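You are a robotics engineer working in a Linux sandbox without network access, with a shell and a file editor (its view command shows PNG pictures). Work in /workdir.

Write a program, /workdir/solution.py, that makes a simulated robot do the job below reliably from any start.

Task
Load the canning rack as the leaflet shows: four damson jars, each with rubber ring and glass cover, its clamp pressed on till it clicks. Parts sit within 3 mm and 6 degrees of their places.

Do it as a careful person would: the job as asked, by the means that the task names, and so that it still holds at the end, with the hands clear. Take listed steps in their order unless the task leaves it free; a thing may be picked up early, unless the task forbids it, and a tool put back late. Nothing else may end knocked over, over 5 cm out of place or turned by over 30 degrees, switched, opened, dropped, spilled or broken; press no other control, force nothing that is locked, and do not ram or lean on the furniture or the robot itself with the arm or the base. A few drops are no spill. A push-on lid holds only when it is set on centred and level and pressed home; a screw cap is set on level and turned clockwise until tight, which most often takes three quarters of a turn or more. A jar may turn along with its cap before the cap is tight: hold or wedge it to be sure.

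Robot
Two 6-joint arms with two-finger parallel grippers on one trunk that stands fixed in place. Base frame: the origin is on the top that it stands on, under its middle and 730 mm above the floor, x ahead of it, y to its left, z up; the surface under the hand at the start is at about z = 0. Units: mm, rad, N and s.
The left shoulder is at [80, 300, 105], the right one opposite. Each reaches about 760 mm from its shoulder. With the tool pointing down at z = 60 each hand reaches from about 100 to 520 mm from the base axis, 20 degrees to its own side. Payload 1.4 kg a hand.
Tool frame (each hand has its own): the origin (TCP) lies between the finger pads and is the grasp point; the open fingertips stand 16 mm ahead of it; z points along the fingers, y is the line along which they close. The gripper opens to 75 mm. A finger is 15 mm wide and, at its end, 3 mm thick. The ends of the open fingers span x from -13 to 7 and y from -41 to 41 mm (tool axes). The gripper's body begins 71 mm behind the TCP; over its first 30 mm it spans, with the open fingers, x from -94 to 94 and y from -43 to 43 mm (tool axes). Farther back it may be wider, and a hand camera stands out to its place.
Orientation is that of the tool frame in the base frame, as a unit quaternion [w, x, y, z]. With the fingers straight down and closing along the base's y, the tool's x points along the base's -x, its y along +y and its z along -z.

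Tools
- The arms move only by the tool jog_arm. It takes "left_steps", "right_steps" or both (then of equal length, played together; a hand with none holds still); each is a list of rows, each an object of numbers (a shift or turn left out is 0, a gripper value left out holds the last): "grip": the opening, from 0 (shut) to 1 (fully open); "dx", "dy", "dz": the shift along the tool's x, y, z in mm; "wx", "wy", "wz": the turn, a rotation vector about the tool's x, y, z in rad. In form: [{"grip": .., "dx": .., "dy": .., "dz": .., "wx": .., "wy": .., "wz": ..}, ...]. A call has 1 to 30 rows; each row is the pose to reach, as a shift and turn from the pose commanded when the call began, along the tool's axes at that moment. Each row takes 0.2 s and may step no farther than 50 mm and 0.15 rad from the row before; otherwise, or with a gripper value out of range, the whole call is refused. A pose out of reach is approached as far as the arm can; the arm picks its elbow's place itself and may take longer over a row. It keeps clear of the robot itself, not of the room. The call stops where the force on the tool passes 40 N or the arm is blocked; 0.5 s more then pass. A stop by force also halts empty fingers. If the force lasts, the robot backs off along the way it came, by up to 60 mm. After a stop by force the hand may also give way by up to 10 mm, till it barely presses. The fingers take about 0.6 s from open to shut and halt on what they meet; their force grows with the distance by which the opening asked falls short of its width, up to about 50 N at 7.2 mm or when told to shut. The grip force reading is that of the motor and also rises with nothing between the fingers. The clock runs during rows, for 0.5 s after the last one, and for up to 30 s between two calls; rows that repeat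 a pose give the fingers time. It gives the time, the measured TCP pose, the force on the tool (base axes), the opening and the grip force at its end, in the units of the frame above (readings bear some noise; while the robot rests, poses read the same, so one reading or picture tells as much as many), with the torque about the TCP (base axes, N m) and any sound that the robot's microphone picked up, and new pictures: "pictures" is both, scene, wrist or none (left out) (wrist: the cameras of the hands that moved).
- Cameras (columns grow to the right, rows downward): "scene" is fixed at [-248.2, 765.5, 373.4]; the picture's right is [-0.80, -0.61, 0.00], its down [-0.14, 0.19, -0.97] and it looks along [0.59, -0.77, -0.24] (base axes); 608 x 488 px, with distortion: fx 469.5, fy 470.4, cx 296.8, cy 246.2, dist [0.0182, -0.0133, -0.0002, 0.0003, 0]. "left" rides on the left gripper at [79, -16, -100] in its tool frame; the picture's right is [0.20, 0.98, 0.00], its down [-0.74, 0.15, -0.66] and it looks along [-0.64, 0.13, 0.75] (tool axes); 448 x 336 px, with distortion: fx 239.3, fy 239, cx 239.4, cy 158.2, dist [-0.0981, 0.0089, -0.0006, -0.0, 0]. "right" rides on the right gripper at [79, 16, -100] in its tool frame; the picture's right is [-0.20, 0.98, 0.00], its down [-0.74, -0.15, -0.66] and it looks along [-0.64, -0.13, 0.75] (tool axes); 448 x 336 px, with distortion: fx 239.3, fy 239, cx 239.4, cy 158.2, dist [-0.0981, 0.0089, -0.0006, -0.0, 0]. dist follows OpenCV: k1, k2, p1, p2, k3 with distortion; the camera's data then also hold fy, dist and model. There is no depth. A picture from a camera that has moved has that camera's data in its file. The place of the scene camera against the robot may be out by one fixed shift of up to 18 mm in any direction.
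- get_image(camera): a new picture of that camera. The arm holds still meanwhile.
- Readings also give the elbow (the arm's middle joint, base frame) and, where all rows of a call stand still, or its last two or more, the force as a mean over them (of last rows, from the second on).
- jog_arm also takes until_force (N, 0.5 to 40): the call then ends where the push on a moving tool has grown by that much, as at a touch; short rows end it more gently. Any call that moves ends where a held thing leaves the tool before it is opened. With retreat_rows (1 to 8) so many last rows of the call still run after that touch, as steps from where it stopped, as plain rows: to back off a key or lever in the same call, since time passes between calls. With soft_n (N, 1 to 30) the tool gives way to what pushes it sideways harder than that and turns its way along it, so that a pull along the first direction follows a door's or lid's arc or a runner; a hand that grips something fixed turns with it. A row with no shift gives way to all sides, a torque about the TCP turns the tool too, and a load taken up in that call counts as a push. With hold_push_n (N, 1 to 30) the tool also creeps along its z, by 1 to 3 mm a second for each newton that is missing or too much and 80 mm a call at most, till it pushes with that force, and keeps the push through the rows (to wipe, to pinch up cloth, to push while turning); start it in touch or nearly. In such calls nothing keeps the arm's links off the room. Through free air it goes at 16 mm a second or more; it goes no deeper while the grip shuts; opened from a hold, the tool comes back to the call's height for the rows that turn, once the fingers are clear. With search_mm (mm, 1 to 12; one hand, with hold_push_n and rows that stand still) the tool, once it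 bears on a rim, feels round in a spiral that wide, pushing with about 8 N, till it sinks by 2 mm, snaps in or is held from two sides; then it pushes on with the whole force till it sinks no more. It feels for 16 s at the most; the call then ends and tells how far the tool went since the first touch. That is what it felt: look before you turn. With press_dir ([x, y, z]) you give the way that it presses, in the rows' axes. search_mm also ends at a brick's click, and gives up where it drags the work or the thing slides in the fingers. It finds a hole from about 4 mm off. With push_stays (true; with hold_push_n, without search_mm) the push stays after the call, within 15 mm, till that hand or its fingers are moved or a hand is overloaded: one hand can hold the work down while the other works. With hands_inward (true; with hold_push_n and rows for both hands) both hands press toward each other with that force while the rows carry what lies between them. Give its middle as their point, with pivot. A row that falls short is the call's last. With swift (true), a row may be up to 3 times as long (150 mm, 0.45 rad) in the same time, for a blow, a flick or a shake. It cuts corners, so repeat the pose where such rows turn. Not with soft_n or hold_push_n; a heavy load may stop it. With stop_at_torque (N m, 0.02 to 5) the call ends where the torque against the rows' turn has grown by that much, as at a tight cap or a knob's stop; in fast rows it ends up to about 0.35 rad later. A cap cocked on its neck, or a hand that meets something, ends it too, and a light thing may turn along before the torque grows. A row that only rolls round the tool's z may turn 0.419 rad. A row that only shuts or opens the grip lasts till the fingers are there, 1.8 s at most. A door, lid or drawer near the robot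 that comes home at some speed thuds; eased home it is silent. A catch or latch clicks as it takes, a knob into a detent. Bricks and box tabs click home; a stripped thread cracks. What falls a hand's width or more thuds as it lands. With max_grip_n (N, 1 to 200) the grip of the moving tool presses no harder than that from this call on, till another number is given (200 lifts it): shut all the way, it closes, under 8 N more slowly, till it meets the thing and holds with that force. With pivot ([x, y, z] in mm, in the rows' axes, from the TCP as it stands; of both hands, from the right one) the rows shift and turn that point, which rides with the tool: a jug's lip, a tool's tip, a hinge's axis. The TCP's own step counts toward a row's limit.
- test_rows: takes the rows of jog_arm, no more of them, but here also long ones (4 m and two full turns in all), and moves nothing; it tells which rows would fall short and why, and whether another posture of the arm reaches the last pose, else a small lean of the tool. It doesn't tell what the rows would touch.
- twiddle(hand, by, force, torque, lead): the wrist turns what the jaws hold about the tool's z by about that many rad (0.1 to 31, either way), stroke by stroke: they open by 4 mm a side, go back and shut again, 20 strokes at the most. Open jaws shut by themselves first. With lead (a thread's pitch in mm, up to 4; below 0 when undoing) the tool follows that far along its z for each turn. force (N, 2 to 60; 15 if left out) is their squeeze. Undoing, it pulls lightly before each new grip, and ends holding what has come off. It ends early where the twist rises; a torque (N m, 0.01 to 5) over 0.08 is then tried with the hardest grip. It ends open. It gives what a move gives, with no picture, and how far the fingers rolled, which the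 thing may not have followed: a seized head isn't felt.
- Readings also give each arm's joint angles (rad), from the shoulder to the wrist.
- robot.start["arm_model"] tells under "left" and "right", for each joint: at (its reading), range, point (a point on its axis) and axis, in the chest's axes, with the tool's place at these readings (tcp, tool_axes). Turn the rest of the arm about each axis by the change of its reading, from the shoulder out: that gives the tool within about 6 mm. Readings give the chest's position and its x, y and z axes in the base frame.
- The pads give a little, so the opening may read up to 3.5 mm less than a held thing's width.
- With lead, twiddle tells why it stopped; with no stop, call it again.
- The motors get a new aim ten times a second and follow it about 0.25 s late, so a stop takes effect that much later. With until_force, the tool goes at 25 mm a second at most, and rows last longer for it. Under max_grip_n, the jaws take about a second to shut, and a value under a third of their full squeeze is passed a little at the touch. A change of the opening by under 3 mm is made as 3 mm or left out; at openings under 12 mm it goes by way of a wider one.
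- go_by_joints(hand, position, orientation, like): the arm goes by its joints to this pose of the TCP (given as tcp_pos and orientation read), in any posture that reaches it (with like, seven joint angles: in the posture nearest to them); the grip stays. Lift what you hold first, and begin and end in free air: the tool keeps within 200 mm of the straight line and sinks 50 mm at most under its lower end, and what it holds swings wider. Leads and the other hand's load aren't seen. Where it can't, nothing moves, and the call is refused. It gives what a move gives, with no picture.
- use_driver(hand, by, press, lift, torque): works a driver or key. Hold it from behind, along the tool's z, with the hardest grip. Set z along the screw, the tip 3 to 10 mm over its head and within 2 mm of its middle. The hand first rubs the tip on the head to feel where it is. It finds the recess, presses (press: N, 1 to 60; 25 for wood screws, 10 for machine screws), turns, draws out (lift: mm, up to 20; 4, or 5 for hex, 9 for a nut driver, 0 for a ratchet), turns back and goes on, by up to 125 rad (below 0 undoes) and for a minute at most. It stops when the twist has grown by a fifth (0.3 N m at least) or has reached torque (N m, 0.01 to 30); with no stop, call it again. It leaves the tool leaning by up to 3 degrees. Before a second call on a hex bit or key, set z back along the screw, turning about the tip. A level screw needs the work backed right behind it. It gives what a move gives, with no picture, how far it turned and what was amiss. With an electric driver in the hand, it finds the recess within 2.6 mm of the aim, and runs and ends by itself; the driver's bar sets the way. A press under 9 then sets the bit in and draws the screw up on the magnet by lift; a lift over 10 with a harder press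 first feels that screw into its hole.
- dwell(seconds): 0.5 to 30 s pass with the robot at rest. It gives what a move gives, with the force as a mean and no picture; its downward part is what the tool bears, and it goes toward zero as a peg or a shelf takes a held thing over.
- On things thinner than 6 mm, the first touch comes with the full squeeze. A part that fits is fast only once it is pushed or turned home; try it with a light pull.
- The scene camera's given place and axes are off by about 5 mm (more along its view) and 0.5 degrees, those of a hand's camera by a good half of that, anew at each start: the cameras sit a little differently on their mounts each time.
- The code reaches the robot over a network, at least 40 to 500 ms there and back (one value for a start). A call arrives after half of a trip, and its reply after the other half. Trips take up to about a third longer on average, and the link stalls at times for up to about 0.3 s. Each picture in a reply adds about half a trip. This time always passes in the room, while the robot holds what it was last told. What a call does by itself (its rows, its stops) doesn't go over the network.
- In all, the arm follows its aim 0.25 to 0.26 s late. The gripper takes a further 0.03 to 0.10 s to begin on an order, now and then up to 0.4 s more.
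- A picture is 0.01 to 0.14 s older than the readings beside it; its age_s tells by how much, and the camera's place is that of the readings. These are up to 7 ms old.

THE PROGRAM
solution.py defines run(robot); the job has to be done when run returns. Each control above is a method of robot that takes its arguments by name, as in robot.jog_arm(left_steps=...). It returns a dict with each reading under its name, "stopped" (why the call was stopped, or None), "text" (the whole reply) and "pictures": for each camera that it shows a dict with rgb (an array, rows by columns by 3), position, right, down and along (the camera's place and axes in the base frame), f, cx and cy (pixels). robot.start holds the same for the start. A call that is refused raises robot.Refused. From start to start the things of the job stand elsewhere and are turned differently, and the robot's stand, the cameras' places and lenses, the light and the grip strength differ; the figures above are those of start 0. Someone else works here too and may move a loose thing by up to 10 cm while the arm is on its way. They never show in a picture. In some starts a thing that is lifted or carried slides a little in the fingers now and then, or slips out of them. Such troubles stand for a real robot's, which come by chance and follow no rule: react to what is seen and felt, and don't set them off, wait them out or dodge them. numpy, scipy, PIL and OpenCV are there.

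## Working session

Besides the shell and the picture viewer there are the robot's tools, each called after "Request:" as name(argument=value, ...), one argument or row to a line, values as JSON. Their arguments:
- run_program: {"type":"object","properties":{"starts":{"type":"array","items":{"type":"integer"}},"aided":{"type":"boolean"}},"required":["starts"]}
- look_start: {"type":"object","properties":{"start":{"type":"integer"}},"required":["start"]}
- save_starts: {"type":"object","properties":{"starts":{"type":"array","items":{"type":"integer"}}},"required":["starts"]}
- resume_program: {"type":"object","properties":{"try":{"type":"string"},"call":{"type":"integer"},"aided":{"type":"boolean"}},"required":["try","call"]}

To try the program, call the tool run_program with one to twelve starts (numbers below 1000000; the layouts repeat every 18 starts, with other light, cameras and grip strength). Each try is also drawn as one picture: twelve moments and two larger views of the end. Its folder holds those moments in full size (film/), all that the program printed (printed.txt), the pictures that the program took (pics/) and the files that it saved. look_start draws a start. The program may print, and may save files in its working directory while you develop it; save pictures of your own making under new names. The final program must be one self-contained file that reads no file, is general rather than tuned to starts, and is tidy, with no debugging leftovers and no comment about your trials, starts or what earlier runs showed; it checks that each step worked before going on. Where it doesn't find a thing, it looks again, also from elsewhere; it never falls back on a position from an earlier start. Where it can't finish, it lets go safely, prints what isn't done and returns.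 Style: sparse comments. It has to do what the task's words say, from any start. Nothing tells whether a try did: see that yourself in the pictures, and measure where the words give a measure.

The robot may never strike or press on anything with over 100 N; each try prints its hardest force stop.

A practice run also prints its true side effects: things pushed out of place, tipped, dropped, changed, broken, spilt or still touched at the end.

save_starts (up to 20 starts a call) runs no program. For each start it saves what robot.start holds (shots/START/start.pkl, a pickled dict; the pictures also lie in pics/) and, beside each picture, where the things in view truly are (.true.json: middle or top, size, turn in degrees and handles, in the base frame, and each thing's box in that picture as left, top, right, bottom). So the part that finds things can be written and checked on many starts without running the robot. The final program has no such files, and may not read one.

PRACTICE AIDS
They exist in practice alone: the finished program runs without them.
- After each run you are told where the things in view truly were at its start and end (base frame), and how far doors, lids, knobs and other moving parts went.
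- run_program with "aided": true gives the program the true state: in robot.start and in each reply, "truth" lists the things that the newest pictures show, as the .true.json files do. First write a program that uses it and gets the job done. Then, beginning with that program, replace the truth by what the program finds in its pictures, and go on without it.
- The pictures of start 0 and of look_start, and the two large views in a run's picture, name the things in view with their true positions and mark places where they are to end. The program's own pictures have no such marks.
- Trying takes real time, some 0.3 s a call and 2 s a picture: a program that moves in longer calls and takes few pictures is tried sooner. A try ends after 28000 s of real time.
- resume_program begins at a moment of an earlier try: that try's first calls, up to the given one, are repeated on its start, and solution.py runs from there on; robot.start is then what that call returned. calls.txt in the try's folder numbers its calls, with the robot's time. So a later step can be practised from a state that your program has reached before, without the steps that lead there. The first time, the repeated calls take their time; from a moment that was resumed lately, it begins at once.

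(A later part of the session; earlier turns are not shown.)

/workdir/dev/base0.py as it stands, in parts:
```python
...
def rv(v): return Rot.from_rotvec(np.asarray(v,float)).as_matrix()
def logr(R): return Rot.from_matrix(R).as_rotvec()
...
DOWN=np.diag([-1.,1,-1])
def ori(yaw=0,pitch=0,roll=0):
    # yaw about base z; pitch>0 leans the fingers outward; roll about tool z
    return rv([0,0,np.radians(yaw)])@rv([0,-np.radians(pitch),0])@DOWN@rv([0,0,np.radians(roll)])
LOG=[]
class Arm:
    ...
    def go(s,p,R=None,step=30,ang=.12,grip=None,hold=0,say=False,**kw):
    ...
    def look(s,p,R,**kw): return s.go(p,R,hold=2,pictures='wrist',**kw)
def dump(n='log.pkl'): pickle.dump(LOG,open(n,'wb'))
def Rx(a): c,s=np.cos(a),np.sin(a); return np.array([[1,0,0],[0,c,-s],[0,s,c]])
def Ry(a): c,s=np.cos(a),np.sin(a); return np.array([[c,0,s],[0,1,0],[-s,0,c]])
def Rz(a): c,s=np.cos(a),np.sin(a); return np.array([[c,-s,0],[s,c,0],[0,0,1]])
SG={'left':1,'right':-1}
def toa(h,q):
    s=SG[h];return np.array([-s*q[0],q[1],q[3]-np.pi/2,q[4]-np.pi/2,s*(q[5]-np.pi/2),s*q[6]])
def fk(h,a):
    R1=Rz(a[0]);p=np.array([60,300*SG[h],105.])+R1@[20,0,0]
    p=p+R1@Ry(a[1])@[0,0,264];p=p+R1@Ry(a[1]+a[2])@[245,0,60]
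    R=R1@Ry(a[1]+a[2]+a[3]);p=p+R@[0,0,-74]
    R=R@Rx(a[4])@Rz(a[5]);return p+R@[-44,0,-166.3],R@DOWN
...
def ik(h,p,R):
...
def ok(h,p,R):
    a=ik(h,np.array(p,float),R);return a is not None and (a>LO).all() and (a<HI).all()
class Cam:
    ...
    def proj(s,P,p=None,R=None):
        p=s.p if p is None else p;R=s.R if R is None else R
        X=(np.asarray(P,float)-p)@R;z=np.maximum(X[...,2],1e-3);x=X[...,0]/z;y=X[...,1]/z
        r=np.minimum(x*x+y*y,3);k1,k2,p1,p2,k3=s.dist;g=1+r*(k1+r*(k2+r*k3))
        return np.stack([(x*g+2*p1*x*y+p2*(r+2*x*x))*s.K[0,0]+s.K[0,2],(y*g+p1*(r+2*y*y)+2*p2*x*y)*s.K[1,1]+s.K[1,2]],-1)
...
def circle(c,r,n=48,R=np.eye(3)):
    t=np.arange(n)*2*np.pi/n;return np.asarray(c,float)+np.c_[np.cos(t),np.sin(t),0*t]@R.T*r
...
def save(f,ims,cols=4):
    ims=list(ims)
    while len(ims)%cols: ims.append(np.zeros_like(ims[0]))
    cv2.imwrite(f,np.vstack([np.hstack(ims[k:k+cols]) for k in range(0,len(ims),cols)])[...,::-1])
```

Request:
run_program(
  starts=[1,19,0,2],
  aided=true,
)

```text
start 1: the program ran to its end; ended at 88 s after 36 calls; force stops 0; side effects: none; picture: runs/005_start1/film.png
truly, at the start (base frame, mm): damson jar middle [117.0, -19.0, 35.0], turned -143.0 degrees; rubber sealing ring middle [242.0, -240.0, 27.0], turned -90.0 degrees; damson jar middle [132.0, 151.0, 40.0], turned -158.0 degrees; rubber sealing ring middle [242.0, -335.0, 27.0], turned -90.0 degrees; glass jar cover middle [342.0, 345.0, 29.0], turned -90.0 degrees; damson jar middle [327.0, 118.0, 47.0], turned 1.0 degrees; rubber sealing ring middle [342.0, -240.0, 27.0], turned -90.0 degrees; glass jar cover middle [442.0, 245.0, 29.0], turned -90.0 degrees; damson jar middle [316.0, 252.0, 47.0], turned -25.0 degrees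; rubber sealing ring middle [342.0, -335.0, 27.0], turned -90.0 degrees; glass jar cover middle [442.0, 145.0, 29.0], turned -90.0 degrees; spring clamp middle [171.0, -145.0, 19.0], turned 96.0 degrees; spring clamp middle [494.0, -350.0, 19.0], turned -119.0 degrees; spring clamp middle [421.0, -310.0, 19.0], turned -23.0 degrees; spring clamp middle [411.0, -218.0, 19.0], turned 53.0 degrees; canning leaflet middle [599.0, 290.0, 133.0], turned -90.0 degrees
truly, at the end (base frame, mm): damson jar middle [117.0, -19.0, 35.0], turned -143.0 degrees; rubber sealing ring middle [242.0, -240.0, 27.0], turned -90.0 degrees; glass jar cover middle [242.0, 345.0, 29.0], turned -90.0 degrees; damson jar middle [132.0, 151.0, 40.0], turned -158.0 degrees; rubber sealing ring middle [242.0, -335.0, 27.0], turned -90.0 degrees; glass jar cover middle [342.0, 345.0, 29.0], turned -90.0 degrees; damson jar middle [327.0, 118.0, 47.0], turned 1.0 degrees; rubber sealing ring middle [342.0, -240.0, 27.0], turned -90.0 degrees; glass jar cover middle [442.0, 245.0, 29.0], turned -90.0 degrees; damson jar middle [316.0, 252.0, 47.0], turned -25.0 degrees; rubber sealing ring middle [342.0, -335.0, 27.0], turned -90.0 degrees; glass jar cover middle [442.0, 145.0, 29.0], turned -90.0 degrees; spring clamp middle [171.0, -145.0, 19.0], turned 96.0 degrees; spring clamp middle [494.0, -350.0, 19.0], turned -119.0 degrees; spring clamp middle [421.0, -310.0, 19.0], turned -23.0 degrees; spring clamp middle [411.0, -218.0, 19.0], turned 53.0 degrees
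[327. -50.  15.]

start 19: the program ran to its end; ended at 91 s after 36 calls; force stops 0; side effects: none; picture: runs/005_start19/film.png
truly, at the start (base frame, mm): damson jar middle [117.0, -19.0, 35.0], turned -143.0 degrees; rubber sealing ring middle [242.0, -240.0, 27.0], turned -90.0 degrees; damson jar middle [132.0, 151.0, 40.0], turned -158.0 degrees; rubber sealing ring middle [242.0, -335.0, 27.0], turned -90.0 degrees; glass jar cover middle [342.0, 345.0, 29.0], turned -90.0 degrees; damson jar middle [327.0, 118.0, 47.0], turned 1.0 degrees; rubber sealing ring middle [342.0, -240.0, 27.0], turned -90.0 degrees; glass jar cover middle [442.0, 245.0, 29.0], turned -90.0 degrees; damson jar middle [316.0, 252.0, 47.0], turned -25.0 degrees; rubber sealing ring middle [342.0, -335.0, 27.0], turned -90.0 degrees; glass jar cover middle [442.0, 145.0, 29.0], turned -90.0 degrees; spring clamp middle [171.0, -145.0, 19.0], turned 96.0 degrees; spring clamp middle [494.0, -350.0, 19.0], turned -119.0 degrees; spring clamp middle [421.0, -310.0, 19.0], turned -23.0 degrees; spring clamp middle [411.0, -218.0, 19.0], turned 53.0 degrees; canning leaflet middle [599.0, 290.0, 133.0], turned -90.0 degrees
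truly, at the end (base frame, mm): damson jar middle [117.0, -19.0, 35.0], turned -143.0 degrees; rubber sealing ring middle [242.0, -240.0, 27.0], turned -90.0 degrees; glass jar cover middle [242.0, 345.0, 29.0], turned -90.0 degrees; damson jar middle [132.0, 151.0, 40.0], turned -158.0 degrees; rubber sealing ring middle [242.0, -335.0, 27.0], turned -90.0 degrees; glass jar cover middle [342.0, 345.0, 29.0], turned -90.0 degrees; damson jar middle [327.0, 118.0, 47.0], turned 1.0 degrees; rubber sealing ring middle [342.0, -240.0, 27.0], turned -90.0 degrees; glass jar cover middle [442.0, 245.0, 29.0], turned -90.0 degrees; damson jar middle [316.0, 252.0, 47.0], turned -25.0 degrees; rubber sealing ring middle [342.0, -335.0, 27.0], turned -90.0 degrees; glass jar cover middle [442.0, 145.0, 29.0], turned -90.0 degrees; spring clamp middle [171.0, -145.0, 19.0], turned 96.0 degrees; spring clamp middle [494.0, -350.0, 19.0], turned -119.0 degrees; spring clamp middle [421.0, -310.0, 19.0], turned -23.0 degrees; spring clamp middle [411.0, -218.0, 19.0], turned 53.0 degrees
[327. -50.  15.]

start 0: the program ran to its end; ended at 81 s after 36 calls; force stops 0; side effects: none; picture: runs/005_start0/film.png
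truly, at the start (base frame, mm): damson jar middle [183.0, 224.0, 40.0], turned 38.0 degrees; rubber sealing ring middle [292.0, -290.0, 27.0], turned -90.0 degrees; glass jar cover middle [292.0, 295.0, 29.0], turned -90.0 degrees; damson jar middle [148.0, -60.0, 28.0], turned 82.0 degrees; rubber sealing ring middle [292.0, -385.0, 27.0], turned -90.0 degrees; glass jar cover middle [392.0, 295.0, 29.0], turned -90.0 degrees; damson jar middle [405.0, 87.0, 47.0], turned -143.0 degrees; rubber sealing ring middle [392.0, -290.0, 27.0], turned -90.0 degrees; glass jar cover middle [492.0, 195.0, 29.0], turned -90.0 degrees; damson jar middle [495.0, 296.0, 47.0], turned -84.0 degrees; rubber sealing ring middle [392.0, -385.0, 27.0], turned -90.0 degrees; glass jar cover middle [492.0, 95.0, 29.0], turned -90.0 degrees; spring clamp middle [219.0, -491.0, 19.0], turned 157.0 degrees; spring clamp middle [369.0, -476.0, 19.0], turned -55.0 degrees; spring clamp middle [548.0, -433.0, 17.0], turned 2.0 degrees; spring clamp middle [461.0, -389.0, 19.0], turned 85.0 degrees
truly, at the end (base frame, mm): damson jar middle [183.0, 224.0, 40.0], turned 38.0 degrees; rubber sealing ring middle [292.0, -290.0, 27.0], turned -90.0 degrees; glass jar cover middle [292.0, 295.0, 29.0], turned -90.0 degrees; damson jar middle [148.0, -60.0, 28.0], turned 82.0 degrees; rubber sealing ring middle [292.0, -385.0, 27.0], turned -90.0 degrees; glass jar cover middle [392.0, 295.0, 29.0], turned -90.0 degrees; damson jar middle [405.0, 87.0, 47.0], turned -143.0 degrees; rubber sealing ring middle [392.0, -290.0, 27.0], turned -90.0 degrees; glass jar cover middle [492.0, 195.0, 29.0], turned -90.0 degrees; damson jar middle [495.0, 296.0, 47.0], turned -84.0 degrees; rubber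 sealing ring middle [392.0, -385.0, 27.0], turned -90.0 degrees; glass jar cover middle [492.0, 95.0, 29.0], turned -90.0 degrees; spring clamp middle [219.0, -491.0, 19.0], turned 157.0 degrees; spring clamp middle [369.0, -476.0, 19.0], turned -55.0 degrees; spring clamp middle [548.0, -433.0, 17.0], turned 2.0 degrees; spring clamp middle [461.0, -389.0, 19.0], turned 85.0 degrees
[ 377. -100.   15.]

start 2: the program ran to its end; ended at 91 s after 36 calls; force stops 0; side effects: none; picture: runs/005_start2/film.png
truly, at the start (base frame, mm): damson jar middle [147.0, 124.0, 28.0], turned 91.0 degrees; rubber sealing ring middle [292.0, -190.0, 27.0], turned -90.0 degrees; glass jar cover middle [292.0, 395.0, 29.0], turned -90.0 degrees; rubber sealing ring middle [292.0, -285.0, 27.0], turned -90.0 degrees; glass jar cover middle [392.0, 395.0, 29.0], turned -90.0 degrees; damson jar middle [392.0, 195.0, 47.0], turned -81.0 degrees; rubber sealing ring middle [392.0, -190.0, 27.0], turned -90.0 degrees; glass jar cover middle [492.0, 295.0, 29.0], turned -90.0 degrees; damson jar middle [369.0, 305.0, 47.0], turned -69.0 degrees; rubber sealing ring middle [392.0, -285.0, 27.0], turned -90.0 degrees; glass jar cover middle [492.0, 195.0, 29.0], turned -90.0 degrees; spring clamp middle [237.0, -346.0, 19.0], turned 150.0 degrees; spring clamp middle [491.0, -453.0, 19.0], turned 135.0 degrees; spring clamp middle [503.0, -146.0, 19.0], turned -173.0 degrees; spring clamp middle [516.0, -299.0, 19.0], turned -179.0 degrees; canning leaflet middle [651.0, 355.0, 133.0], turned -90.0 degrees
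truly, at the end (base frame, mm): damson jar middle [147.0, 124.0, 28.0], turned 91.0 degrees; rubber sealing ring middle [292.0, -190.0, 27.0], turned -90.0 degrees; glass jar cover middle [292.0, 395.0, 29.0], turned -90.0 degrees; rubber sealing ring middle [292.0, -285.0, 27.0], turned -90.0 degrees; glass jar cover middle [392.0, 395.0, 29.0], turned -90.0 degrees; damson jar middle [392.0, 195.0, 47.0], turned -81.0 degrees; rubber sealing ring middle [392.0, -190.0, 27.0], turned -90.0 degrees; glass jar cover middle [492.0, 295.0, 29.0], turned -90.0 degrees; damson jar middle [369.0, 305.0, 47.0], turned -69.0 degrees; rubber sealing ring middle [392.0, -285.0, 27.0], turned -90.0 degrees; glass jar cover middle [492.0, 195.0, 29.0], turned -90.0 degrees; spring clamp middle [237.0, -346.0, 19.0], turned 150.0 degrees; spring clamp middle [491.0, -453.0, 19.0], turned 135.0 degrees; spring clamp middle [503.0, -146.0, 19.0], turned -173.0 degrees; spring clamp middle [516.0, -299.0, 19.0], turned -179.0 degrees; canning leaflet middle [651.0, 355.0, 133.0], turned -90.0 degrees
[377.   0.  15.]
```

```bash
cd /workdir; python3 - <<'EOF'
import sys;sys.path.insert(0,'dev')
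from base0 import *
L=[e for e in pickle.load(open('runs/005_start19/log.pkl','rb')) if e['d']['pictures']]
ims=[]
g=np.arange(-130,130,.6)
X,Y=np.meshgrid(-g,-g,indexing='ij')
for e in L[:3]+L[16:19]:
    c=Cam(e['d']['pictures'][e['h']])
    uv=c.proj(np.stack([X+327,Y-50,0*X+16],-1)).astype(np.float32)
    ims.append(cv2.remap(c.rgb,uv[...,0],uv[...,1],cv2.INTER_CUBIC))
save('v/a.png',ims,3)
EOF
```

```text
(no output)
```

View /workdir/v/a.png

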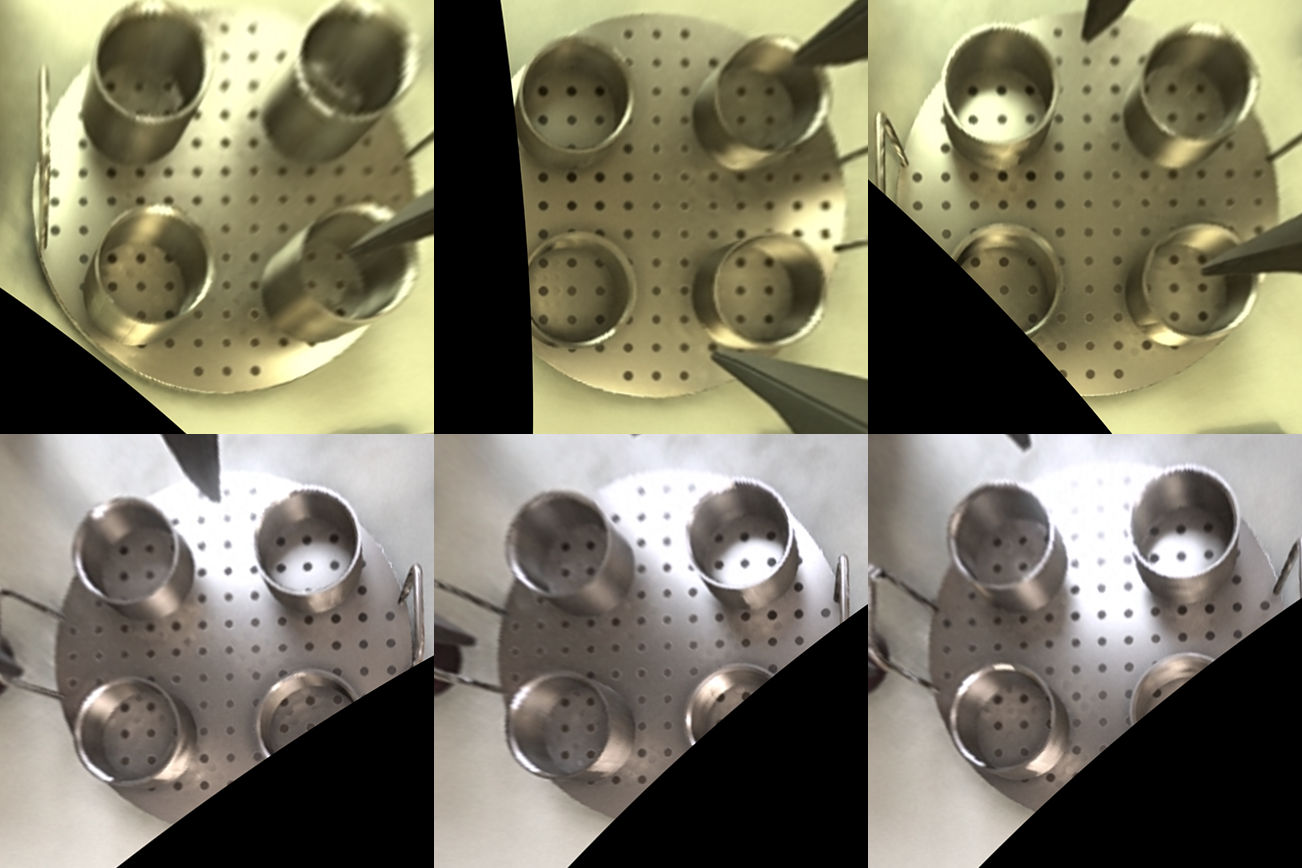

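```bash
cd /workdir; cat > dev/rack0.py <<'EOF'
from base0 import *
from scipy.optimize import least_squares
from scipy import ndimage as ndi
PITCH=17.;PZ=16.
def rect(c,C,z,half=150,res=.75):
    g=np.arange(-half,half+1e-6,res);X,Y=np.meshgrid(g,g,indexing='ij')
    uv=c.proj(np.stack([X+C[0],Y+C[1],0*X+z],-1)).astype(np.float32)
    im=cv2.remap(c.rgb,uv[...,0],uv[...,1],cv2.INTER_LINEAR,borderMode=cv2.BORDER_REPLICATE)
    h,w=c.rgb.shape[:2];m=(uv[...,0]>2)&(uv[...,0]<w-3)&(uv[...,1]>2)&(uv[...,1]<h-3)
    return im,m,g
def dots(c,C):
    im,m,g=rect(c,C,PZ);G=np.log(im.astype(np.float32).mean(2)+12)
    s=2.0/.75;B=cv2.GaussianBlur(G,(0,0),s)
    gx,gy=np.gradient(B);xx,xy=np.gradient(gx);yy=np.gradient(gy)[1]
    lo=((xx+yy)/2-np.sqrt(((xx-yy)/2)**2+xy**2))*s*s;hi=(xx+yy)*s*s-lo
    pk=(lo==ndi.maximum_filter(lo,11))&(lo>.008)&(lo>.45*hi)&m
    i,j=np.nonzero(pk);k=(i>0)&(j>0)&(i<len(g)-1)&(j<len(g)-1);i,j=i[k],j[k]
    T=xx+yy
    di=np.clip((T[i-1,j]-T[i+1,j])/(2*(T[i-1,j]-2*T[i,j]+T[i+1,j])-1e-12),-1,1);dj=np.clip((T[i,j-1]-T[i,j+1])/(2*(T[i,j-1]-2*T[i,j]+T[i,j+1])-1e-12),-1,1)
    return np.c_[g[i]+di*.75,g[j]+dj*.75]
def lattice(D):
    best=None
    for s in range(len(D)):
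        d=D-D[s];n=np.linalg.norm(d,axis=1);nb=d[(n>12)&(n<22)]
        if len(nb)<3: continue
        ij=np.round(nb/PITCH);k=(np.abs(ij).sum(1)==1)&(np.linalg.norm(nb-ij*PITCH,axis=1)<4)
        if k.sum()<3: continue
        A=np.linalg.lstsq(ij[k],nb[k],rcond=None)[0];H=np.linalg.inv(np.r_[np.c_[A.T,D[s]],[[0,0,1]]])
        for rad in (2.5,4,6,9,13):
            u=np.c_[D,np.ones(len(D))]@H.T;u=u[:,:2]/u[:,2:];ij=np.round(u)
            k=(np.linalg.norm(u-ij,axis=1)<(.14 if rad<9 else .08))&(np.linalg.norm(ij,axis=1)<rad)
            if k.sum()<6: break
            if rad<4 or k.sum()<14: H=np.r_[np.linalg.lstsq(np.c_[D[k],np.ones(k.sum())],ij[k],rcond=None)[0].T,[[0,0,1]]]
            else: H=cv2.findHomography(D[k],ij[k],0)[0]
            if H is None: break
        else:
            if best is None or k.sum()>best[0].sum(): best=(k,ij[k],H)
    return best
def pnp(c,P,uv):
    f=lambda x:(c.proj(P,c.p+x[:3],rv(x[3:]/200)@c.R)-uv).ravel()
    r=least_squares(f,np.zeros(6),loss='soft_l1',f_scale=.3)
    return c.p+r.x[:3],rv(r.x[3:]/200)@c.R,np.sqrt(np.mean(r.fun**2))
def edge_score(c,G,P,p,R):
    uv=c.proj(P,p,R);t=np.roll(uv,-1,0)-np.roll(uv,1,0);t/=np.linalg.norm(t,axis=1)[:,None]+1e-9
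    gx=ndi.map_coordinates(G[0],uv.T[::-1],order=1);gy=ndi.map_coordinates(G[1],uv.T[::-1],order=1)
    return np.sum(np.minimum(np.abs(gx*t[:,1]-gy*t[:,0]),.1)-np.minimum(np.abs(gx*t[:,0]+gy*t[:,1]),.1))
def locate(c,C):
    D=dots(c,C);b=lattice(D)
    if b is None or b[0].sum()<15: return None
    k,ij,H=b;uv=c.proj(np.c_[D[k]+C[:2],np.full(k.sum(),PZ)])
    o=H@[0,0,1];ij=ij-np.round(o[:2]/o[2])
    P=np.c_[ij*PITCH+C[:2],np.full(len(ij),PZ)];p,R,e=pnp(c,P,uv)
    B=cv2.GaussianBlur(np.log(c.rgb.astype(np.float32).mean(2)+12),(0,0),1);G=np.gradient(B)[::-1]
    sc={}
    for a in range(-2,3):
        for bb in range(-2,3):
            sh=np.array([a,bb,0])*PITCH
            s=edge_score(c,G,circle([C[0],C[1],PZ],112,200),p+sh,R)
            for x in(-53,53):
                for y in(-53,53): s+=edge_score(c,G,circle([C[0]+x,C[1]+y,PZ+17],32,60),p+sh,R)
            sc[a,bb]=s-.5*(np.linalg.norm(ij+[a,bb],axis=1)>6.2).sum()
    o=sorted(sc,key=sc.get)[::-1];sh=np.r_[o[0],0]*PITCH
    return p+sh,R,e,len(ij),sc[o[0]]-sc[o[1]]
if __name__=='__main__':
    import sys
    out={}
    for n,C in (('1',(327,-50)),('19',(327,-50)),('0',(377,-100)),('2',(377,0))):
        L=[e for e in pickle.load(open(f'runs/005_start{n}/log.pkl','rb')) if e['d']['pictures']]
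        for e in L:
            c=Cam(e['d']['pictures'][e['h']]);r=locate(c,np.array(C,float))
            if r is None: continue
            out.setdefault((n,e['h']),[]).append((e,r,C))
            if n=='19': print(n,e['h'],(r[0]-c.p).round(1),np.degrees(logr(r[1]@c.R.T)).round(2),np.round(r[2:],2))
    print({k:len(v) for k,v in out.items()})
    pickle.dump(out,open('v/cal.pkl','wb'))
EOF
time python3 dev/rack0.py
```

```text
Traceback (most recent call last):
  File "/workdir/dev/rack0.py", line 70, in <module>
    c=Cam(e['d']['pictures'][e['h']]);r=locate(c,np.array(C,float))
                                        ~~~~~~^^^^^^^^^^^^^^^^^^^^^
  File "/workdir/dev/rack0.py", line 48, in locate
    D=dots(c,C);b=lattice(D)
                  ~~~~~~~^^^
  File "/workdir/dev/rack0.py", line 28, in lattice
    A=np.linalg.lstsq(ij[k],nb[k],rcond=None)[0];H=np.linalg.inv(np.r_[np.c_[A.T,D[s]],[[0,0,1]]])
                                                   ~~~~~~~~~~~~~^^^^^^^^^^^^^^^^^^^^^^^^^^^^^^^^^^
numpy.linalg.LinAlgError: Singular matrix

real	0m0.698s
user	0m0.623s
sys	0m0.100s
```

```bash
cd /workdir; sed -i 's/if k.sum()<3: continue/if k.sum()<3 or np.linalg.matrix_rank(ij[k])<2: continue/' dev/rack0.py; time python3 dev/rack0.py
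```

```text
19 left [-7.4  6.6 -0.1] [-0.04  0.18 -0.62] [ 0.21 79.   10.4 ]
19 left [-4.1  5.  -0.4] [-0.42  0.55 -0.23] [ 0.23 89.   14.15]
19 left [-5.8  4.1 -0.3] [-0.23  0.22 -0.81] [ 0.22 84.   12.26]
19 left [-8.4  5.   2.7] [ 0.16 -0.11 -0.97] [ 0.15 79.   12.05]
19 left [-6.4  4.6  1.4] [-0.34 -0.07 -0.3 ] [ 0.24 93.   13.54]
19 left [-7.3  6.4  0.4] [ 0.13 -0.09 -0.84] [ 0.17 85.   11.87]
19 left [-7.   5.8  0.4] [-0.28  0.21 -0.52] [ 0.19 85.   13.05]
19 left [-5.3  4.2  1.5] [-0.51 -0.34 -0.43] [ 0.2  93.   13.27]
19 left [-4.9  6.3  0.1] [-0.04  0.1  -0.62] [ 0.19 80.    9.09]
19 left [-6.7  2.3  0.1] [-0.16  0.34 -0.56] [ 0.16 89.    9.73]
19 left [-6.5  5.6  2.3] [-0.23 -0.08 -0.46] [ 0.14 91.   15.09]
19 left [-1.2  3.4 -1.5] [-0.15  0.75 -0.28] [ 0.23 69.    9.06]
19 left [-5.3  5.7  0. ] [-0.2  -0.2  -0.87] [ 0.17 91.   12.14]
19 left [-2.2  6.2 -0.6] [-0.45  0.09 -0.12] [ 0.17 81.   11.28]
19 left [-7.   6.1  1.8] [-0.29 -0.11 -1.03] [ 0.17 93.   11.55]
19 left [-5.   2.3  1.9] [-0.28  0.16 -0.58] [ 0.17 83.   10.9 ]
19 right [-13.6  -2.7   5. ] [ 2.18 -1.54 -1.55] [ 0.29 80.   12.46]
19 right [-14.6  -3.4   4.4] [ 2.46 -1.15 -1.04] [ 0.2  74.   11.94]
19 right [-16.3  -0.8   3.9] [ 3.04 -0.96 -0.96] [ 0.23 69.   11.44]
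19 right [-20.6  -1.7   4.6] [ 3.32 -0.27 -0.98] [ 0.24 78.   11.79]
19 right [-16.8  -4.7   6.1] [ 2.46 -1.51 -0.76] [ 0.21 86.   14.97]
19 right [-17.8  -4.2   4.5] [ 3.16 -0.57 -1.24] [ 0.18 86.   14.7 ]
19 right [-14.4  -1.6   4.5] [ 2.38 -1.79 -1.03] [ 0.22 82.   13.43]
19 right [-16.8  -0.5   5.8] [ 2.72 -1.03 -0.91] [ 0.21 69.    9.92]
19 right [-18.7  -0.9   5.3] [ 3.38 -0.99 -0.91] [ 0.22 68.   11.98]
19 right [-14.5  -5.4   5.6] [ 3.11 -0.64 -1.43] [ 0.13 77.   13.76]
19 right [-15.9  -1.8   4.9] [ 2.46 -1.46 -0.79] [ 0.29 77.   11.72]
19 right [-14.1   9.8  13.9] [ 3.2  -1.38 -1.2 ] [ 0.19 91.   15.46]
19 right [-15.3  -2.2   4.2] [ 2.35 -1.39 -1.19] [ 0.18 79.   11.23]
19 right [-14.3  -2.    2.2] [ 3.07 -1.13 -1.65] [ 0.25 75.   11.88]
19 right [-18.6   0.4   4.2] [ 3.15 -0.77 -0.76] [ 0.25 60.   11.8 ]
19 right [-13.4   2.   10. ] [ 2.16 -2.33 -1.12] [ 0.2  96.   11.56]
{('1', 'left'): 16, ('1', 'right'): 16, ('19', 'left'): 16, ('19', 'right'): 16, ('0', 'left'): 16, ('0', 'right'): 16, ('2', 'left'): 16, ('2', 'right'): 16}
real	0m10.620s
user	0m9.826s
sys	0m0.835s
```

```bash
cd /workdir; cat > dev/cal0.py <<'EOF'
from base0 import *
from scipy.optimize import least_squares
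out=pickle.load(open('v/cal.pkl','rb'))
def campose(h,a,x,mount):
    p,R=fk(h,a+np.radians(x[:6]));return p+R@(mount[0]+x[6:9]),R@rv(np.radians(x[9:12]))@mount[1]
def mounts(h):
    s=SG[h];M=np.array([[.204*s,.979,0],[-.739,.154*s,-.656],[-.643,.133*s,.754]]).T;u,_,v=np.linalg.svd(M);return np.array([78.8,-16.3*s,-100.2]),u@v
def areading(h,d):
    return toa(h,d[h+'_joint angles'])
for key,L in out.items():
    h=key[1];m=mounts(h)
    def res(x,raw=False):
        o=[]
        for e,r,C in L:
            p,R=campose(h,areading(h,e['d']),x,m)
            # error of the rack centre as seen, and rotation
            Cc=np.r_[C,16.];seen=p+R@r[1].T@(Cc-r[0])
            o.append(np.r_[seen-Cc,np.degrees(logr(R@r[1].T))*4])
        o=np.array(o)
        return o if raw else np.r_[o.ravel(),x[:6]/2,x[6:9]/2,x[9:12]/.3]
    r=least_squares(res,np.zeros(12),loss='soft_l1',f_scale=2)
    o=res(r.x,True);o[:,3:]/=4
    print(key,r.x.round(2),'rms',o.std(0).round(2))
    if key[0]=='19':
        for (e,_,_),oo in zip(L,o):
            a=areading(h,e['d']);print('   ',oo.round(2),np.degrees(a).round(0),np.degrees(a-ik(h,e['cp'],e['cR'])).round(1))
EOF
python3 dev/cal0.py
```

```text
('1', 'left') [  0.01  -0.39   1.54  -1.04  -0.67  -0.16   3.75  -2.35 -10.15  -0.34  -0.1    0.09] rms [1.25 0.57 1.49 0.16 0.17 0.26]
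('1', 'right') [  1.1   -1.74   3.02  -3.94   0.41  -2.41   5.62   0.41 -10.69   0.16  -0.38   0.05] rms [1.57 0.96 2.91 0.21 0.28 0.19]
('19', 'left') [-0.01 -0.3   1.6  -1.14 -0.6  -0.51  3.32 -1.91 -7.17 -0.24 -0.26  0.08] rms [0.91 0.66 1.49 0.18 0.16 0.26]
    [ 0.44 -0.58 -0.55 -0.04 -0.1  -0.02] [-60.   1.  15. -42.  11.   8.] [-0.2  0.3  1.9 -0.8 -1.1  1.4]
    [-0.05  0.48  1.24  0.07 -0.12 -0.43] [-64.  23. -17. -17.  11. -32.] [ 0.1 -0.4  1.7 -2.4 -1.4  1.4]
    [0.55 0.66 1.39 0.01 0.08 0.22] [-59.  33. -28. -14.   9.   2.] [-0.6 -0.5  1.8 -2.3 -0.  -0.3]
    [ 0.47 -0.5  -1.97 -0.12  0.23  0.38] [-44.   1.  13. -40.  -8.  52.] [-1.1  1.5  0.5 -1.4  0.6  0.5]
    [ 0.21  0.33 -1.35  0.09  0.16 -0.34] [-53.  15. -12. -22.  -6.   8.] [ 0.1 -0.9  3.1 -3.2 -1.1  1.6]
    [ 0.82 -0.64  0.15 -0.38  0.11  0.16] [-50.   6.  10. -41.  -7.   9.] [-0.9  1.8  0.6 -1.6  0.4  0.5]
    [ 0.37  0.51 -1.24  0.21 -0.04 -0.02] [-56.   6.   4. -32.   7.   8.] [-0.   1.4  2.5 -2.8 -1.2  1.7]
    [-0.24  0.74 -0.6   0.16  0.4  -0.11] [-47.  30. -29.  -9. -10.   2.] [-0.8 -1.1  3.  -3.3  0.4  1.5]
    [-0.84 -0.9   1.24 -0.32 -0.12 -0.01] [-48.  18.  -4. -36.  -9.   3.] [-0.3  1.9 -0.  -0.9 -1.   0.2]
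    [ 0.95 -0.94  2.63  0.08 -0.07  0.02] [-59.  34. -34.  -7.  10.  41.] [ 0.2 -0.4  1.3 -2.2 -1.4 -0.3]
    [ 0.88 -1.31 -1.71 -0.14  0.09 -0.15] [-47.  11.  -8. -21.  -6.  -6.] [-0.7  0.9  1.1 -1.8  0.4  1.8]
    [ 0.41  0.44  2.4  -0.3  -0.12 -0.46] [-66.  27. -16. -21.   8. -74.] [ 0.1 -0.2  1.3 -0.8 -1.4  1.5]
    [-0.68  0.43 -0.02 -0.18  0.31  0.18] [-49.  16.  -4. -31.  -7.  -9.] [-1.   1.7  0.6 -1.6  0.5  0.3]
    [-1.76 -0.18  0.67 -0.04  0.15 -0.45] [-51.  25. -19. -21.  -8. -40.] [-0.1 -0.9  2.8 -3.2  0.1  1.7]
    [ 2.34  0.26 -2.42  0.01  0.15  0.31] [-49.   7.  -4. -25.  -7.   1.] [-1.   0.9  1.5 -2.  -0.8  0.4]
    [-0.81 -0.81  0.75  0.26  0.04 -0.02] [-52.  32. -32. -12.   4.  54.] [ 0.  -1.1  3.1 -3.1 -1.1 -0.1]
('19', 'right') [  1.14  -1.75   3.07  -3.99   0.43  -2.35   7.49   0.16 -17.19   0.05  -0.21   0.06] rms [1.61 0.85 2.81 0.25 0.27 0.21]
    [-0.34  1.33  2.26 -0.01  0.3   0.32] [ 39.  15.  -6. -18.  10.   8.] [ 0.  -0.3  1.  -0.1 -0.1 -1.4]
    [ 0.87 -0.1   0.99  0.07 -0.04 -0.06] [ 38.   5.   9. -33.   7.  15.] [ 0.5  1.5 -1.   0.4  1.  -1.5]
    [ 0.28 -1.93  1.58 -0.14 -0.01 -0.12] [ 50.  10.   2. -28.  -3.   3.] [ 0.3 -0.2  0.8 -1.6  1.   0.1]
    [ 4.14 -0.38 -3.83  0.3  -0.19  0.23] [ 61. -18.  24. -31. -16.   3.] [ 0.1  1.4 -1.1 -0.1  1.  -0.2]
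    [ 1.88  0.89 -5.82  0.08  0.55 -0.13] [ 36. -20.  20. -26.  11.   1.] [ 1.   0.7  1.7 -2.2 -0.7 -0.9]
    [ 4.24  0.19 -2.64  0.02 -0.15  0.25] [ 53. -14.  18. -25.  -5.  15.] [ 0.4  0.1  1.1 -0.6  0.9 -1.7]
    [-0.53  0.41  2.66 -0.11  0.5  -0.1 ] [ 39.  15. -10. -15.   9.   2.] [ 0.8 -0.4  0.8 -1.4 -0.3 -0.3]
    [-0.65  1.09 -0.91  0.15 -0.09 -0.02] [ 43.  -5.  19. -38.  -3. -15.] [ 0.2  1.4 -0.6  0.2  1.1 -0.4]
    [ 0.79  0.19 -4.53 -0.14  0.11  0.14] [ 46. -19.  26. -37.  -6. -12.] [ 0.6  0.7 -0.3 -2.   0.6 -2. ]
    [ 2.88  0.34 -2.12  0.02 -0.03  0.41] [ 54.  -5.   8. -19.  -6.  41.] [ 0.  -0.2  1.1 -1.6  0.7 -1.6]
    [-0.69  0.66  0.63  0.29  0.26 -0.14] [ 40.   0.  16. -36.   4.  -3.] [ 0.8 -0.4 -0.8  0.1 -0.2 -0.3]
    [ 0.89 -0.22  2.64 -0.45 -0.08 -0.11] [ 50.  16. -16.  -8. -10. -85.] [-0.2 -0.5  0.7 -1.3  1.2  0.3]
    [-0.67 -0.94  0.74 -0.09  0.33  0.02] [ 38.   5.  14. -34.   9.   3.] [ 0.9  1.4 -0.5  0.  -0.3 -1.7]
    [-0.58  0.66  4.37 -0.15 -0.21  0.46] [ 49.  19.  -5. -23.  -9.  23.] [ 0.1 -0.1  0.2 -0.8  1.2 -1.3]
    [-0.24 -0.17 -0.48  0.33 -0.13 -0.07] [ 53.  -8.  25. -42. -13. -16.] [ 0.2  1.6 -1.   0.3  0.8 -0.5]
    [ 0.3   1.64  1.62 -0.63  0.63 -0.19] [ 29.  13.  -5. -11.  11. -51.] [ 0.7 -0.6  1.2 -1.5 -0.3 -0.3]
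('0', 'left') [-1.48 -1.3   1.9  -3.13  0.3   2.98  8.99 -0.76 -5.57 -0.17 -0.2  -0.04] rms [1.66 1.26 1.94 0.15 0.26 0.2 ]
('0', 'right') [ 0.15 -0.56  1.13 -0.53 -1.24 -3.09  3.07  0.17 -3.69 -0.09  0.15  0.06] rms [1.01 0.58 0.7  0.1  0.13 0.15]
('2', 'left') [-1.35 -1.29  2.49 -2.98  1.68  2.39  1.64 -3.01 -7.16  0.06 -0.3   0.06] rms [1.09 0.63 2.44 0.14 0.23 0.19]
('2', 'right') [  0.33  -0.39   1.55  -0.54  -1.92  -4.18   7.66   0.79 -11.84  -0.05  -0.27   0.05] rms [1.61 0.79 1.48 0.15 0.13 0.23]
```

```bash
cd /workdir; cat > dev/cal1.py <<'EOF'
from base0 import *
from scipy.optimize import least_squares
out=pickle.load(open('v/cal.pkl','rb'))
def mounts(h):
    s=SG[h];M=np.array([[.204*s,.979,0],[-.739,.154*s,-.656],[-.643,.133*s,.754]]).T;u,_,v=np.linalg.svd(M);return np.array([78.8,-16.3*s,-100.2]),u@v
def tau(h,a):
    R1=Rz(a[0]);o=[np.array([60,300*SG[h],105.])];ax=[R1[:,2],R1[:,1],R1[:,1],R1[:,1]]
    o.append(o[0]+R1@[20,0,0]);o.append(o[1]+R1@Ry(a[1])@[0,0,264]);o.append(o[2]+R1@Ry(a[1]+a[2])@[245,0,60])
    R=R1@Ry(a[1]+a[2]+a[3]);o.append(o[3]+R@[0,0,-74]);ax.append(R[:,0]);R=R@Rx(a[4]);o.append(o[4]);ax.append(R[:,2]);R=R@Rz(a[5])
    ms=[(1,1.47,(o[1]+o[2])/2),(2,.98,(o[2]+o[3])/2),(3,.47,o[3]+(o[4]-o[3])*.7),(4,.4,o[4]+R@[0,0,-20]),(5,.7,o[4]+R@[-10,0,-80])]
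    return np.array([sum(np.cross(c-o[j],[0,0,-9.81e-3*m])@ax[j] for k,m,c in ms if k>=j) for j in range(6)])
D={}
for key,L in out.items():
    h=key[1];D[key]=[]
    for e,r,C in L:
        a=toa(h,e['d'][h+'_joint angles']);lag=a-ik(h,e['cp'],e['cR']);D[key].append([a,tau(h,a),lag,r,np.r_[C,16.]])
    ml=np.median([d[2] for d in D[key]],0)
    for d in D[key]: d[2]=np.tanh(np.degrees(d[2]-ml)/.4)
def fit(keys,sag,bl,scale,tb=0):
    def res(z,raw=False):
        O=[];P=[]
        for n,key in enumerate(keys):
            h=key[1];m=mounts(h);x=z[20+12*n:32+12*n]
            for a,t,lag,r,Cc in D[key]:
                p,R=fk(h,a+np.radians(x[:6]+sag*z[:6]*t+bl*z[6:12]*lag+tb*z[14:20]*np.tanh(t/.1)))
                p,R=p+R@(m[0]+x[6:9]),R@rv(np.radians(x[9:12]))@m[1]
                seen=p+R@r[1].T@(Cc-r[0])*(1+scale*z[12]/100)
                O.append(np.r_[seen-Cc-[0,0,z[13]],np.degrees(logr(R@r[1].T))*4])
            P+=[x[:6]/2,x[6:9]/2,x[9:12]/.3]
        O=np.array(O)
        return O if raw else np.r_[O.ravel(),np.concatenate(P),z[:20]/3]
    r=least_squares(res,np.zeros(20+12*len(keys)),max_nfev=8)
    o=res(r.x,True);o[:,3:]/=4
    print(sag,bl,scale,tb,'sag',r.x[:6].round(2),'bl',r.x[6:12].round(2),'scale,z',r.x[12:14].round(2),'tb',r.x[14:20].round(2),'rms',o.std(0).round(2))
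    return r.x
K=list(D)
if __name__=='__main__':
    fit(K,0,0,1);fit(K,1,0,1);x=fit(K,1,1,1,1)
    for n,k in enumerate(K): print(k,x[20+12*n:32+12*n].round(2))
EOF
time python3 dev/cal1.py
```

```text
0 0 1 0 sag [0. 0. 0. 0. 0. 0.] bl [0. 0. 0. 0. 0. 0.] scale,z [-4.61  6.94] tb [-0.  0.  0.  0.  0. -0.] rms [0.76 1.11 1.34 0.18 0.21 0.22]
1 0 1 0 sag [ 0.    0.11 -0.02  0.53  1.1   6.99] bl [ 0. -0. -0.  0. -0. -0.] scale,z [-3.66  4.46] tb [ 0.  0. -0. -0. -0. -0.] rms [0.77 0.98 1.03 0.21 0.17 0.2 ]
1 1 1 1 sag [ 0.    0.07 -0.39  0.52  0.39  0.05] bl [ 0.18 -0.01 -0.01  0.07  0.1   0.13] scale,z [-4.04  5.34] tb [ 0.   -1.46  3.04  0.04  0.08  0.23] rms [0.69 0.9  0.99 0.21 0.15 0.12]
('1', 'left') [ 0.03  0.53 -0.53 -0.31 -0.61 -0.15 -0.49 -1.19 -1.04 -0.27  0.04  0.06]
('1', 'right') [ 0.88 -0.84  1.27 -3.32  0.52 -2.19  1.22  0.18 -1.71  0.18 -0.31  0.05]
('19', 'left') [-0.01  0.63 -0.31 -0.58 -0.52 -0.49 -0.94 -0.86  1.01 -0.16 -0.13  0.06]
('19', 'right') [ 0.93 -1.    1.08 -2.99  0.56 -2.14  2.82 -0.06 -6.09  0.09 -0.12  0.07]
('0', 'left') [-1.33 -0.32  0.52 -3.23  0.1   2.82  4.27 -0.75  0.59 -0.28 -0.09 -0.05]
('0', 'right') [ 0.05  0.45 -0.8   0.15 -1.24 -2.99 -0.86 -0.2   3.98 -0.12  0.21  0.07]
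('2', 'left') [-1.3  -0.32  0.42 -2.23  1.57  2.35 -2.23 -2.02  1.9  -0.03 -0.25  0.06]
('2', 'right') [ 0.11  0.22 -0.31  0.18 -1.82 -4.01  2.59  0.94 -1.39 -0.02 -0.05  0.06]
real	0m32.157s
user	0m34.608s
sys	0m0.096s
```

```bash
cd /workdir; cat > dev/t.py <<'EOF'
from rack0 import *
out=pickle.load(open('v/cal.pkl','rb'))
ims=[]
g=np.arange(-130,130,.4);X,Y=np.meshgrid(-g,-g,indexing='ij')
for z in (16,33):
    S=0;N=0
    for key,L in out.items():
        for e,r,C in L:
            c=Cam(e['d']['pictures'][e['h']]);c.p,c.R=r[0],r[1]
            uv=c.proj(np.stack([X+C[0],Y+C[1],0*X+z],-1)).astype(np.float32)
            G=np.log(c.rgb.astype(np.float32).mean(2)+12);gm=np.hypot(*np.gradient(G))
            m=(uv[...,0]>2)&(uv[...,0]<445)&(uv[...,1]>2)&(uv[...,1]<170)
            S=S+m*np.minimum(cv2.remap(gm,uv[...,0],uv[...,1],cv2.INTER_LINEAR),.15);N=N+m
    A=S/np.maximum(N,1);ims.append(np.repeat(np.uint8(np.clip(A*2500,0,255))[...,None],3,2))
    if z==16:
        rr=np.hypot(X,Y);print([(r,round(A[abs(rr-r)<.25].mean()*1000)) for r in np.arange(110,118,.5).tolist()])
save('v/a.png',ims,2)
EOF
python3 dev/t.py
```

```text
[(110.0, 51), (110.5, 52), (111.0, 54), (111.5, 57), (112.0, 61), (112.5, 67), (113.0, 75), (113.5, 86), (114.0, 96), (114.5, 102), (115.0, 104), (115.5, 99), (116.0, 87), (116.5, 74), (117.0, 63), (117.5, 57)]
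```

View /workdir/v/a.png

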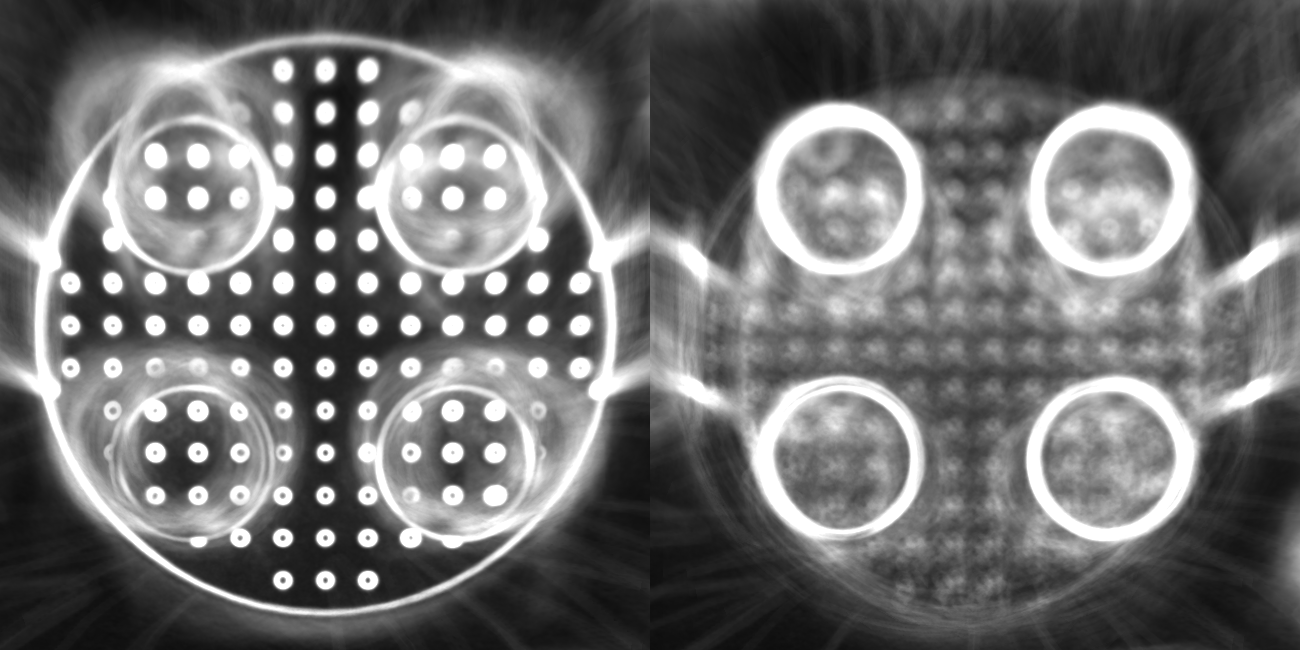

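```bash
cd /workdir; sed -i 's/PITCH=17.;PZ=16./PITCH=16.58;PZ=16./; s/if n==.19.: print.*//' dev/rack0.py; python3 dev/rack0.py; sed -i 's/fit(K,0,0,1);fit(K,1,0,1);x=fit(K,1,1,1,1)/fit(K,0,0,0);fit(K,1,0,0);fit(K,1,1,0,0);x=fit(K,1,1,1,1)/' dev/cal1.py; python3 dev/cal1.py
cat > dev/e3.py <<'EOF'
def run(robot):
    L=Arm(robot,'left');R=Arm(robot,'right')
    for a in (L,R): a.cp=np.array([400,300.*SG[a.h],130]);a.cR=DOWN.copy()
    def both(a,p,o,**k):
        assert ok(a.h,p,o),(p,ik(a.h,np.array(p,float),o))
        a.go(p,o,hold=2,**k);d=robot.get_image(camera='left' if a is R and 0 else 'right');LOG.append(dict(h='right',d=d,cp=R.cp,cR=R.cR))
    L.go([350,300,150],ori(0,3));R.go([350,-280,170],ori(0,15))
    R.go([290,-60,215],ori(62,55))
    both(L,[350,170,145],ori(0,0))
    both(L,[350,170,145],ori(0,0),grip=0)
    both(L,[350,170,145],ori(0,0,90),grip=1)
    both(L,[350,170,145],ori(0,0,90),grip=0)
    L.go([350,300,150],ori(0,3),grip=1)
    R.go([350,-280,170],ori(0,15))
    for p,o in (([455,-205,45],ori(10,15)),([465,-250,40],ori(15,30)),([470,-300,40],ori(0,25)),([470,-290,40],ori(0,5))):
        R.go(np.r_[p[:2],80],o);R.look(p,o);R.go(np.r_[p[:2],80],o)
    for p,o in (([375,255,125],ori(-10,15)),([390,240,115],ori(-10,35)),([480,240,60],ori(-10,0)),([480,345,65],ori(10,15)),([400,345,62],ori(10,25))):
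        L.go(np.r_[p[:2],140],o);L.look(p,o);L.go(np.r_[p[:2],140],o)
    dump()
EOF
cat dev/base0.py dev/e3.py > solution.py
```

```text
{('1', 'left'): 16, ('1', 'right'): 16, ('19', 'left'): 16, ('19', 'right'): 16, ('0', 'left'): 16, ('0', 'right'): 16, ('2', 'left'): 16, ('2', 'right'): 16}
0 0 0 0 sag [0. 0. 0. 0. 0. 0.] bl [0. 0. 0. 0. 0. 0.] scale,z [0.   7.01] tb [-0.  0. -0.  0. -0. -0.] rms [0.88 0.92 1.54 0.18 0.21 0.22]
1 0 0 0 sag [0.   0.14 0.03 0.77 1.48 6.92] bl [-0. -0. -0. -0.  0.  0.] scale,z [-0.    4.17] tb [-0. -0.  0. -0.  0. -0.] rms [0.86 0.91 1.06 0.22 0.16 0.2 ]
1 1 0 0 sag [ 0.    0.12 -0.06  0.65  1.45  1.81] bl [ 0.16 -0.01 -0.02  0.07  0.1   0.13] scale,z [-0.    6.18] tb [-0. -0.  0.  0. -0. -0.] rms [0.79 0.84 1.04 0.22 0.14 0.13]
1 1 1 1 sag [ 0.    0.07 -0.39  0.51  0.38  0.05] bl [ 0.18 -0.01 -0.01  0.07  0.1   0.13] scale,z [-1.63  5.34] tb [-0.   -1.46  3.05  0.04  0.08  0.23] rms [0.69 0.91 0.99 0.21 0.15 0.12]
('1', 'left') [ 0.03  0.53 -0.53 -0.31 -0.61 -0.15 -0.51 -1.19 -1.03 -0.27  0.04  0.06]
('1', 'right') [ 0.88 -0.84  1.27 -3.33  0.52 -2.19  1.2   0.17 -1.7   0.18 -0.31  0.05]
('19', 'left') [-0.01  0.64 -0.31 -0.59 -0.52 -0.49 -0.95 -0.86  1.02 -0.16 -0.13  0.06]
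('19', 'right') [ 0.93 -1.    1.08 -2.99  0.56 -2.14  2.81 -0.07 -6.07  0.09 -0.12  0.07]
('0', 'left') [-1.33 -0.32  0.52 -3.23  0.11  2.82  4.26 -0.74  0.6  -0.28 -0.09 -0.05]
('0', 'right') [ 0.05  0.45 -0.8   0.15 -1.24 -2.99 -0.87 -0.2   3.99 -0.12  0.21  0.07]
('2', 'left') [-1.3  -0.32  0.42 -2.23  1.57  2.34 -2.24 -2.02  1.91 -0.03 -0.25  0.06]
('2', 'right') [ 0.11  0.22 -0.31  0.18 -1.82 -4.01  2.58  0.94 -1.38 -0.02 -0.05  0.06]
```

Request:
run_program(
  starts=[1],
  aided=true,
)

```text
start 1: the program ran to its end; ended at 58 s after 40 calls; force stops 0; side effects: none; picture: runs/006_start1/film.png
truly, at the start (base frame, mm): damson jar middle [117.0, -19.0, 35.0], turned -143.0 degrees; rubber sealing ring middle [242.0, -240.0, 27.0], turned -90.0 degrees; damson jar middle [132.0, 151.0, 40.0], turned -158.0 degrees; rubber sealing ring middle [242.0, -335.0, 27.0], turned -90.0 degrees; glass jar cover middle [342.0, 345.0, 29.0], turned -90.0 degrees; damson jar middle [327.0, 118.0, 47.0], turned 1.0 degrees; rubber sealing ring middle [342.0, -240.0, 27.0], turned -90.0 degrees; glass jar cover middle [442.0, 245.0, 29.0], turned -90.0 degrees; damson jar middle [316.0, 252.0, 47.0], turned -25.0 degrees; rubber sealing ring middle [342.0, -335.0, 27.0], turned -90.0 degrees; glass jar cover middle [442.0, 145.0, 29.0], turned -90.0 degrees; spring clamp middle [171.0, -145.0, 19.0], turned 96.0 degrees; spring clamp middle [494.0, -350.0, 19.0], turned -119.0 degrees; spring clamp middle [421.0, -310.0, 19.0], turned -23.0 degrees; spring clamp middle [411.0, -218.0, 19.0], turned 53.0 degrees; canning leaflet middle [599.0, 290.0, 133.0], turned -90.0 degrees
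truly, at the end (base frame, mm): damson jar middle [117.0, -19.0, 35.0], turned -143.0 degrees; rubber sealing ring middle [242.0, -240.0, 27.0], turned -90.0 degrees; damson jar middle [132.0, 151.0, 40.0], turned -158.0 degrees; rubber sealing ring middle [242.0, -335.0, 27.0], turned -90.0 degrees; glass jar cover middle [342.0, 345.0, 29.0], turned -90.0 degrees; damson jar middle [327.0, 118.0, 47.0], turned 1.0 degrees; rubber sealing ring middle [342.0, -240.0, 27.0], turned -90.0 degrees; glass jar cover middle [442.0, 245.0, 29.0], turned -90.0 degrees; damson jar middle [316.0, 252.0, 47.0], turned -25.0 degrees; rubber sealing ring middle [342.0, -335.0, 27.0], turned -90.0 degrees; glass jar cover middle [442.0, 145.0, 29.0], turned -90.0 degrees; spring clamp middle [171.0, -145.0, 19.0], turned 96.0 degrees; spring clamp middle [494.0, -350.0, 19.0], turned -119.0 degrees; spring clamp middle [421.0, -310.0, 19.0], turned -23.0 degrees; spring clamp middle [411.0, -218.0, 19.0], turned 53.0 degrees; canning leaflet middle [599.0, 290.0, 133.0], turned -90.0 degrees
```

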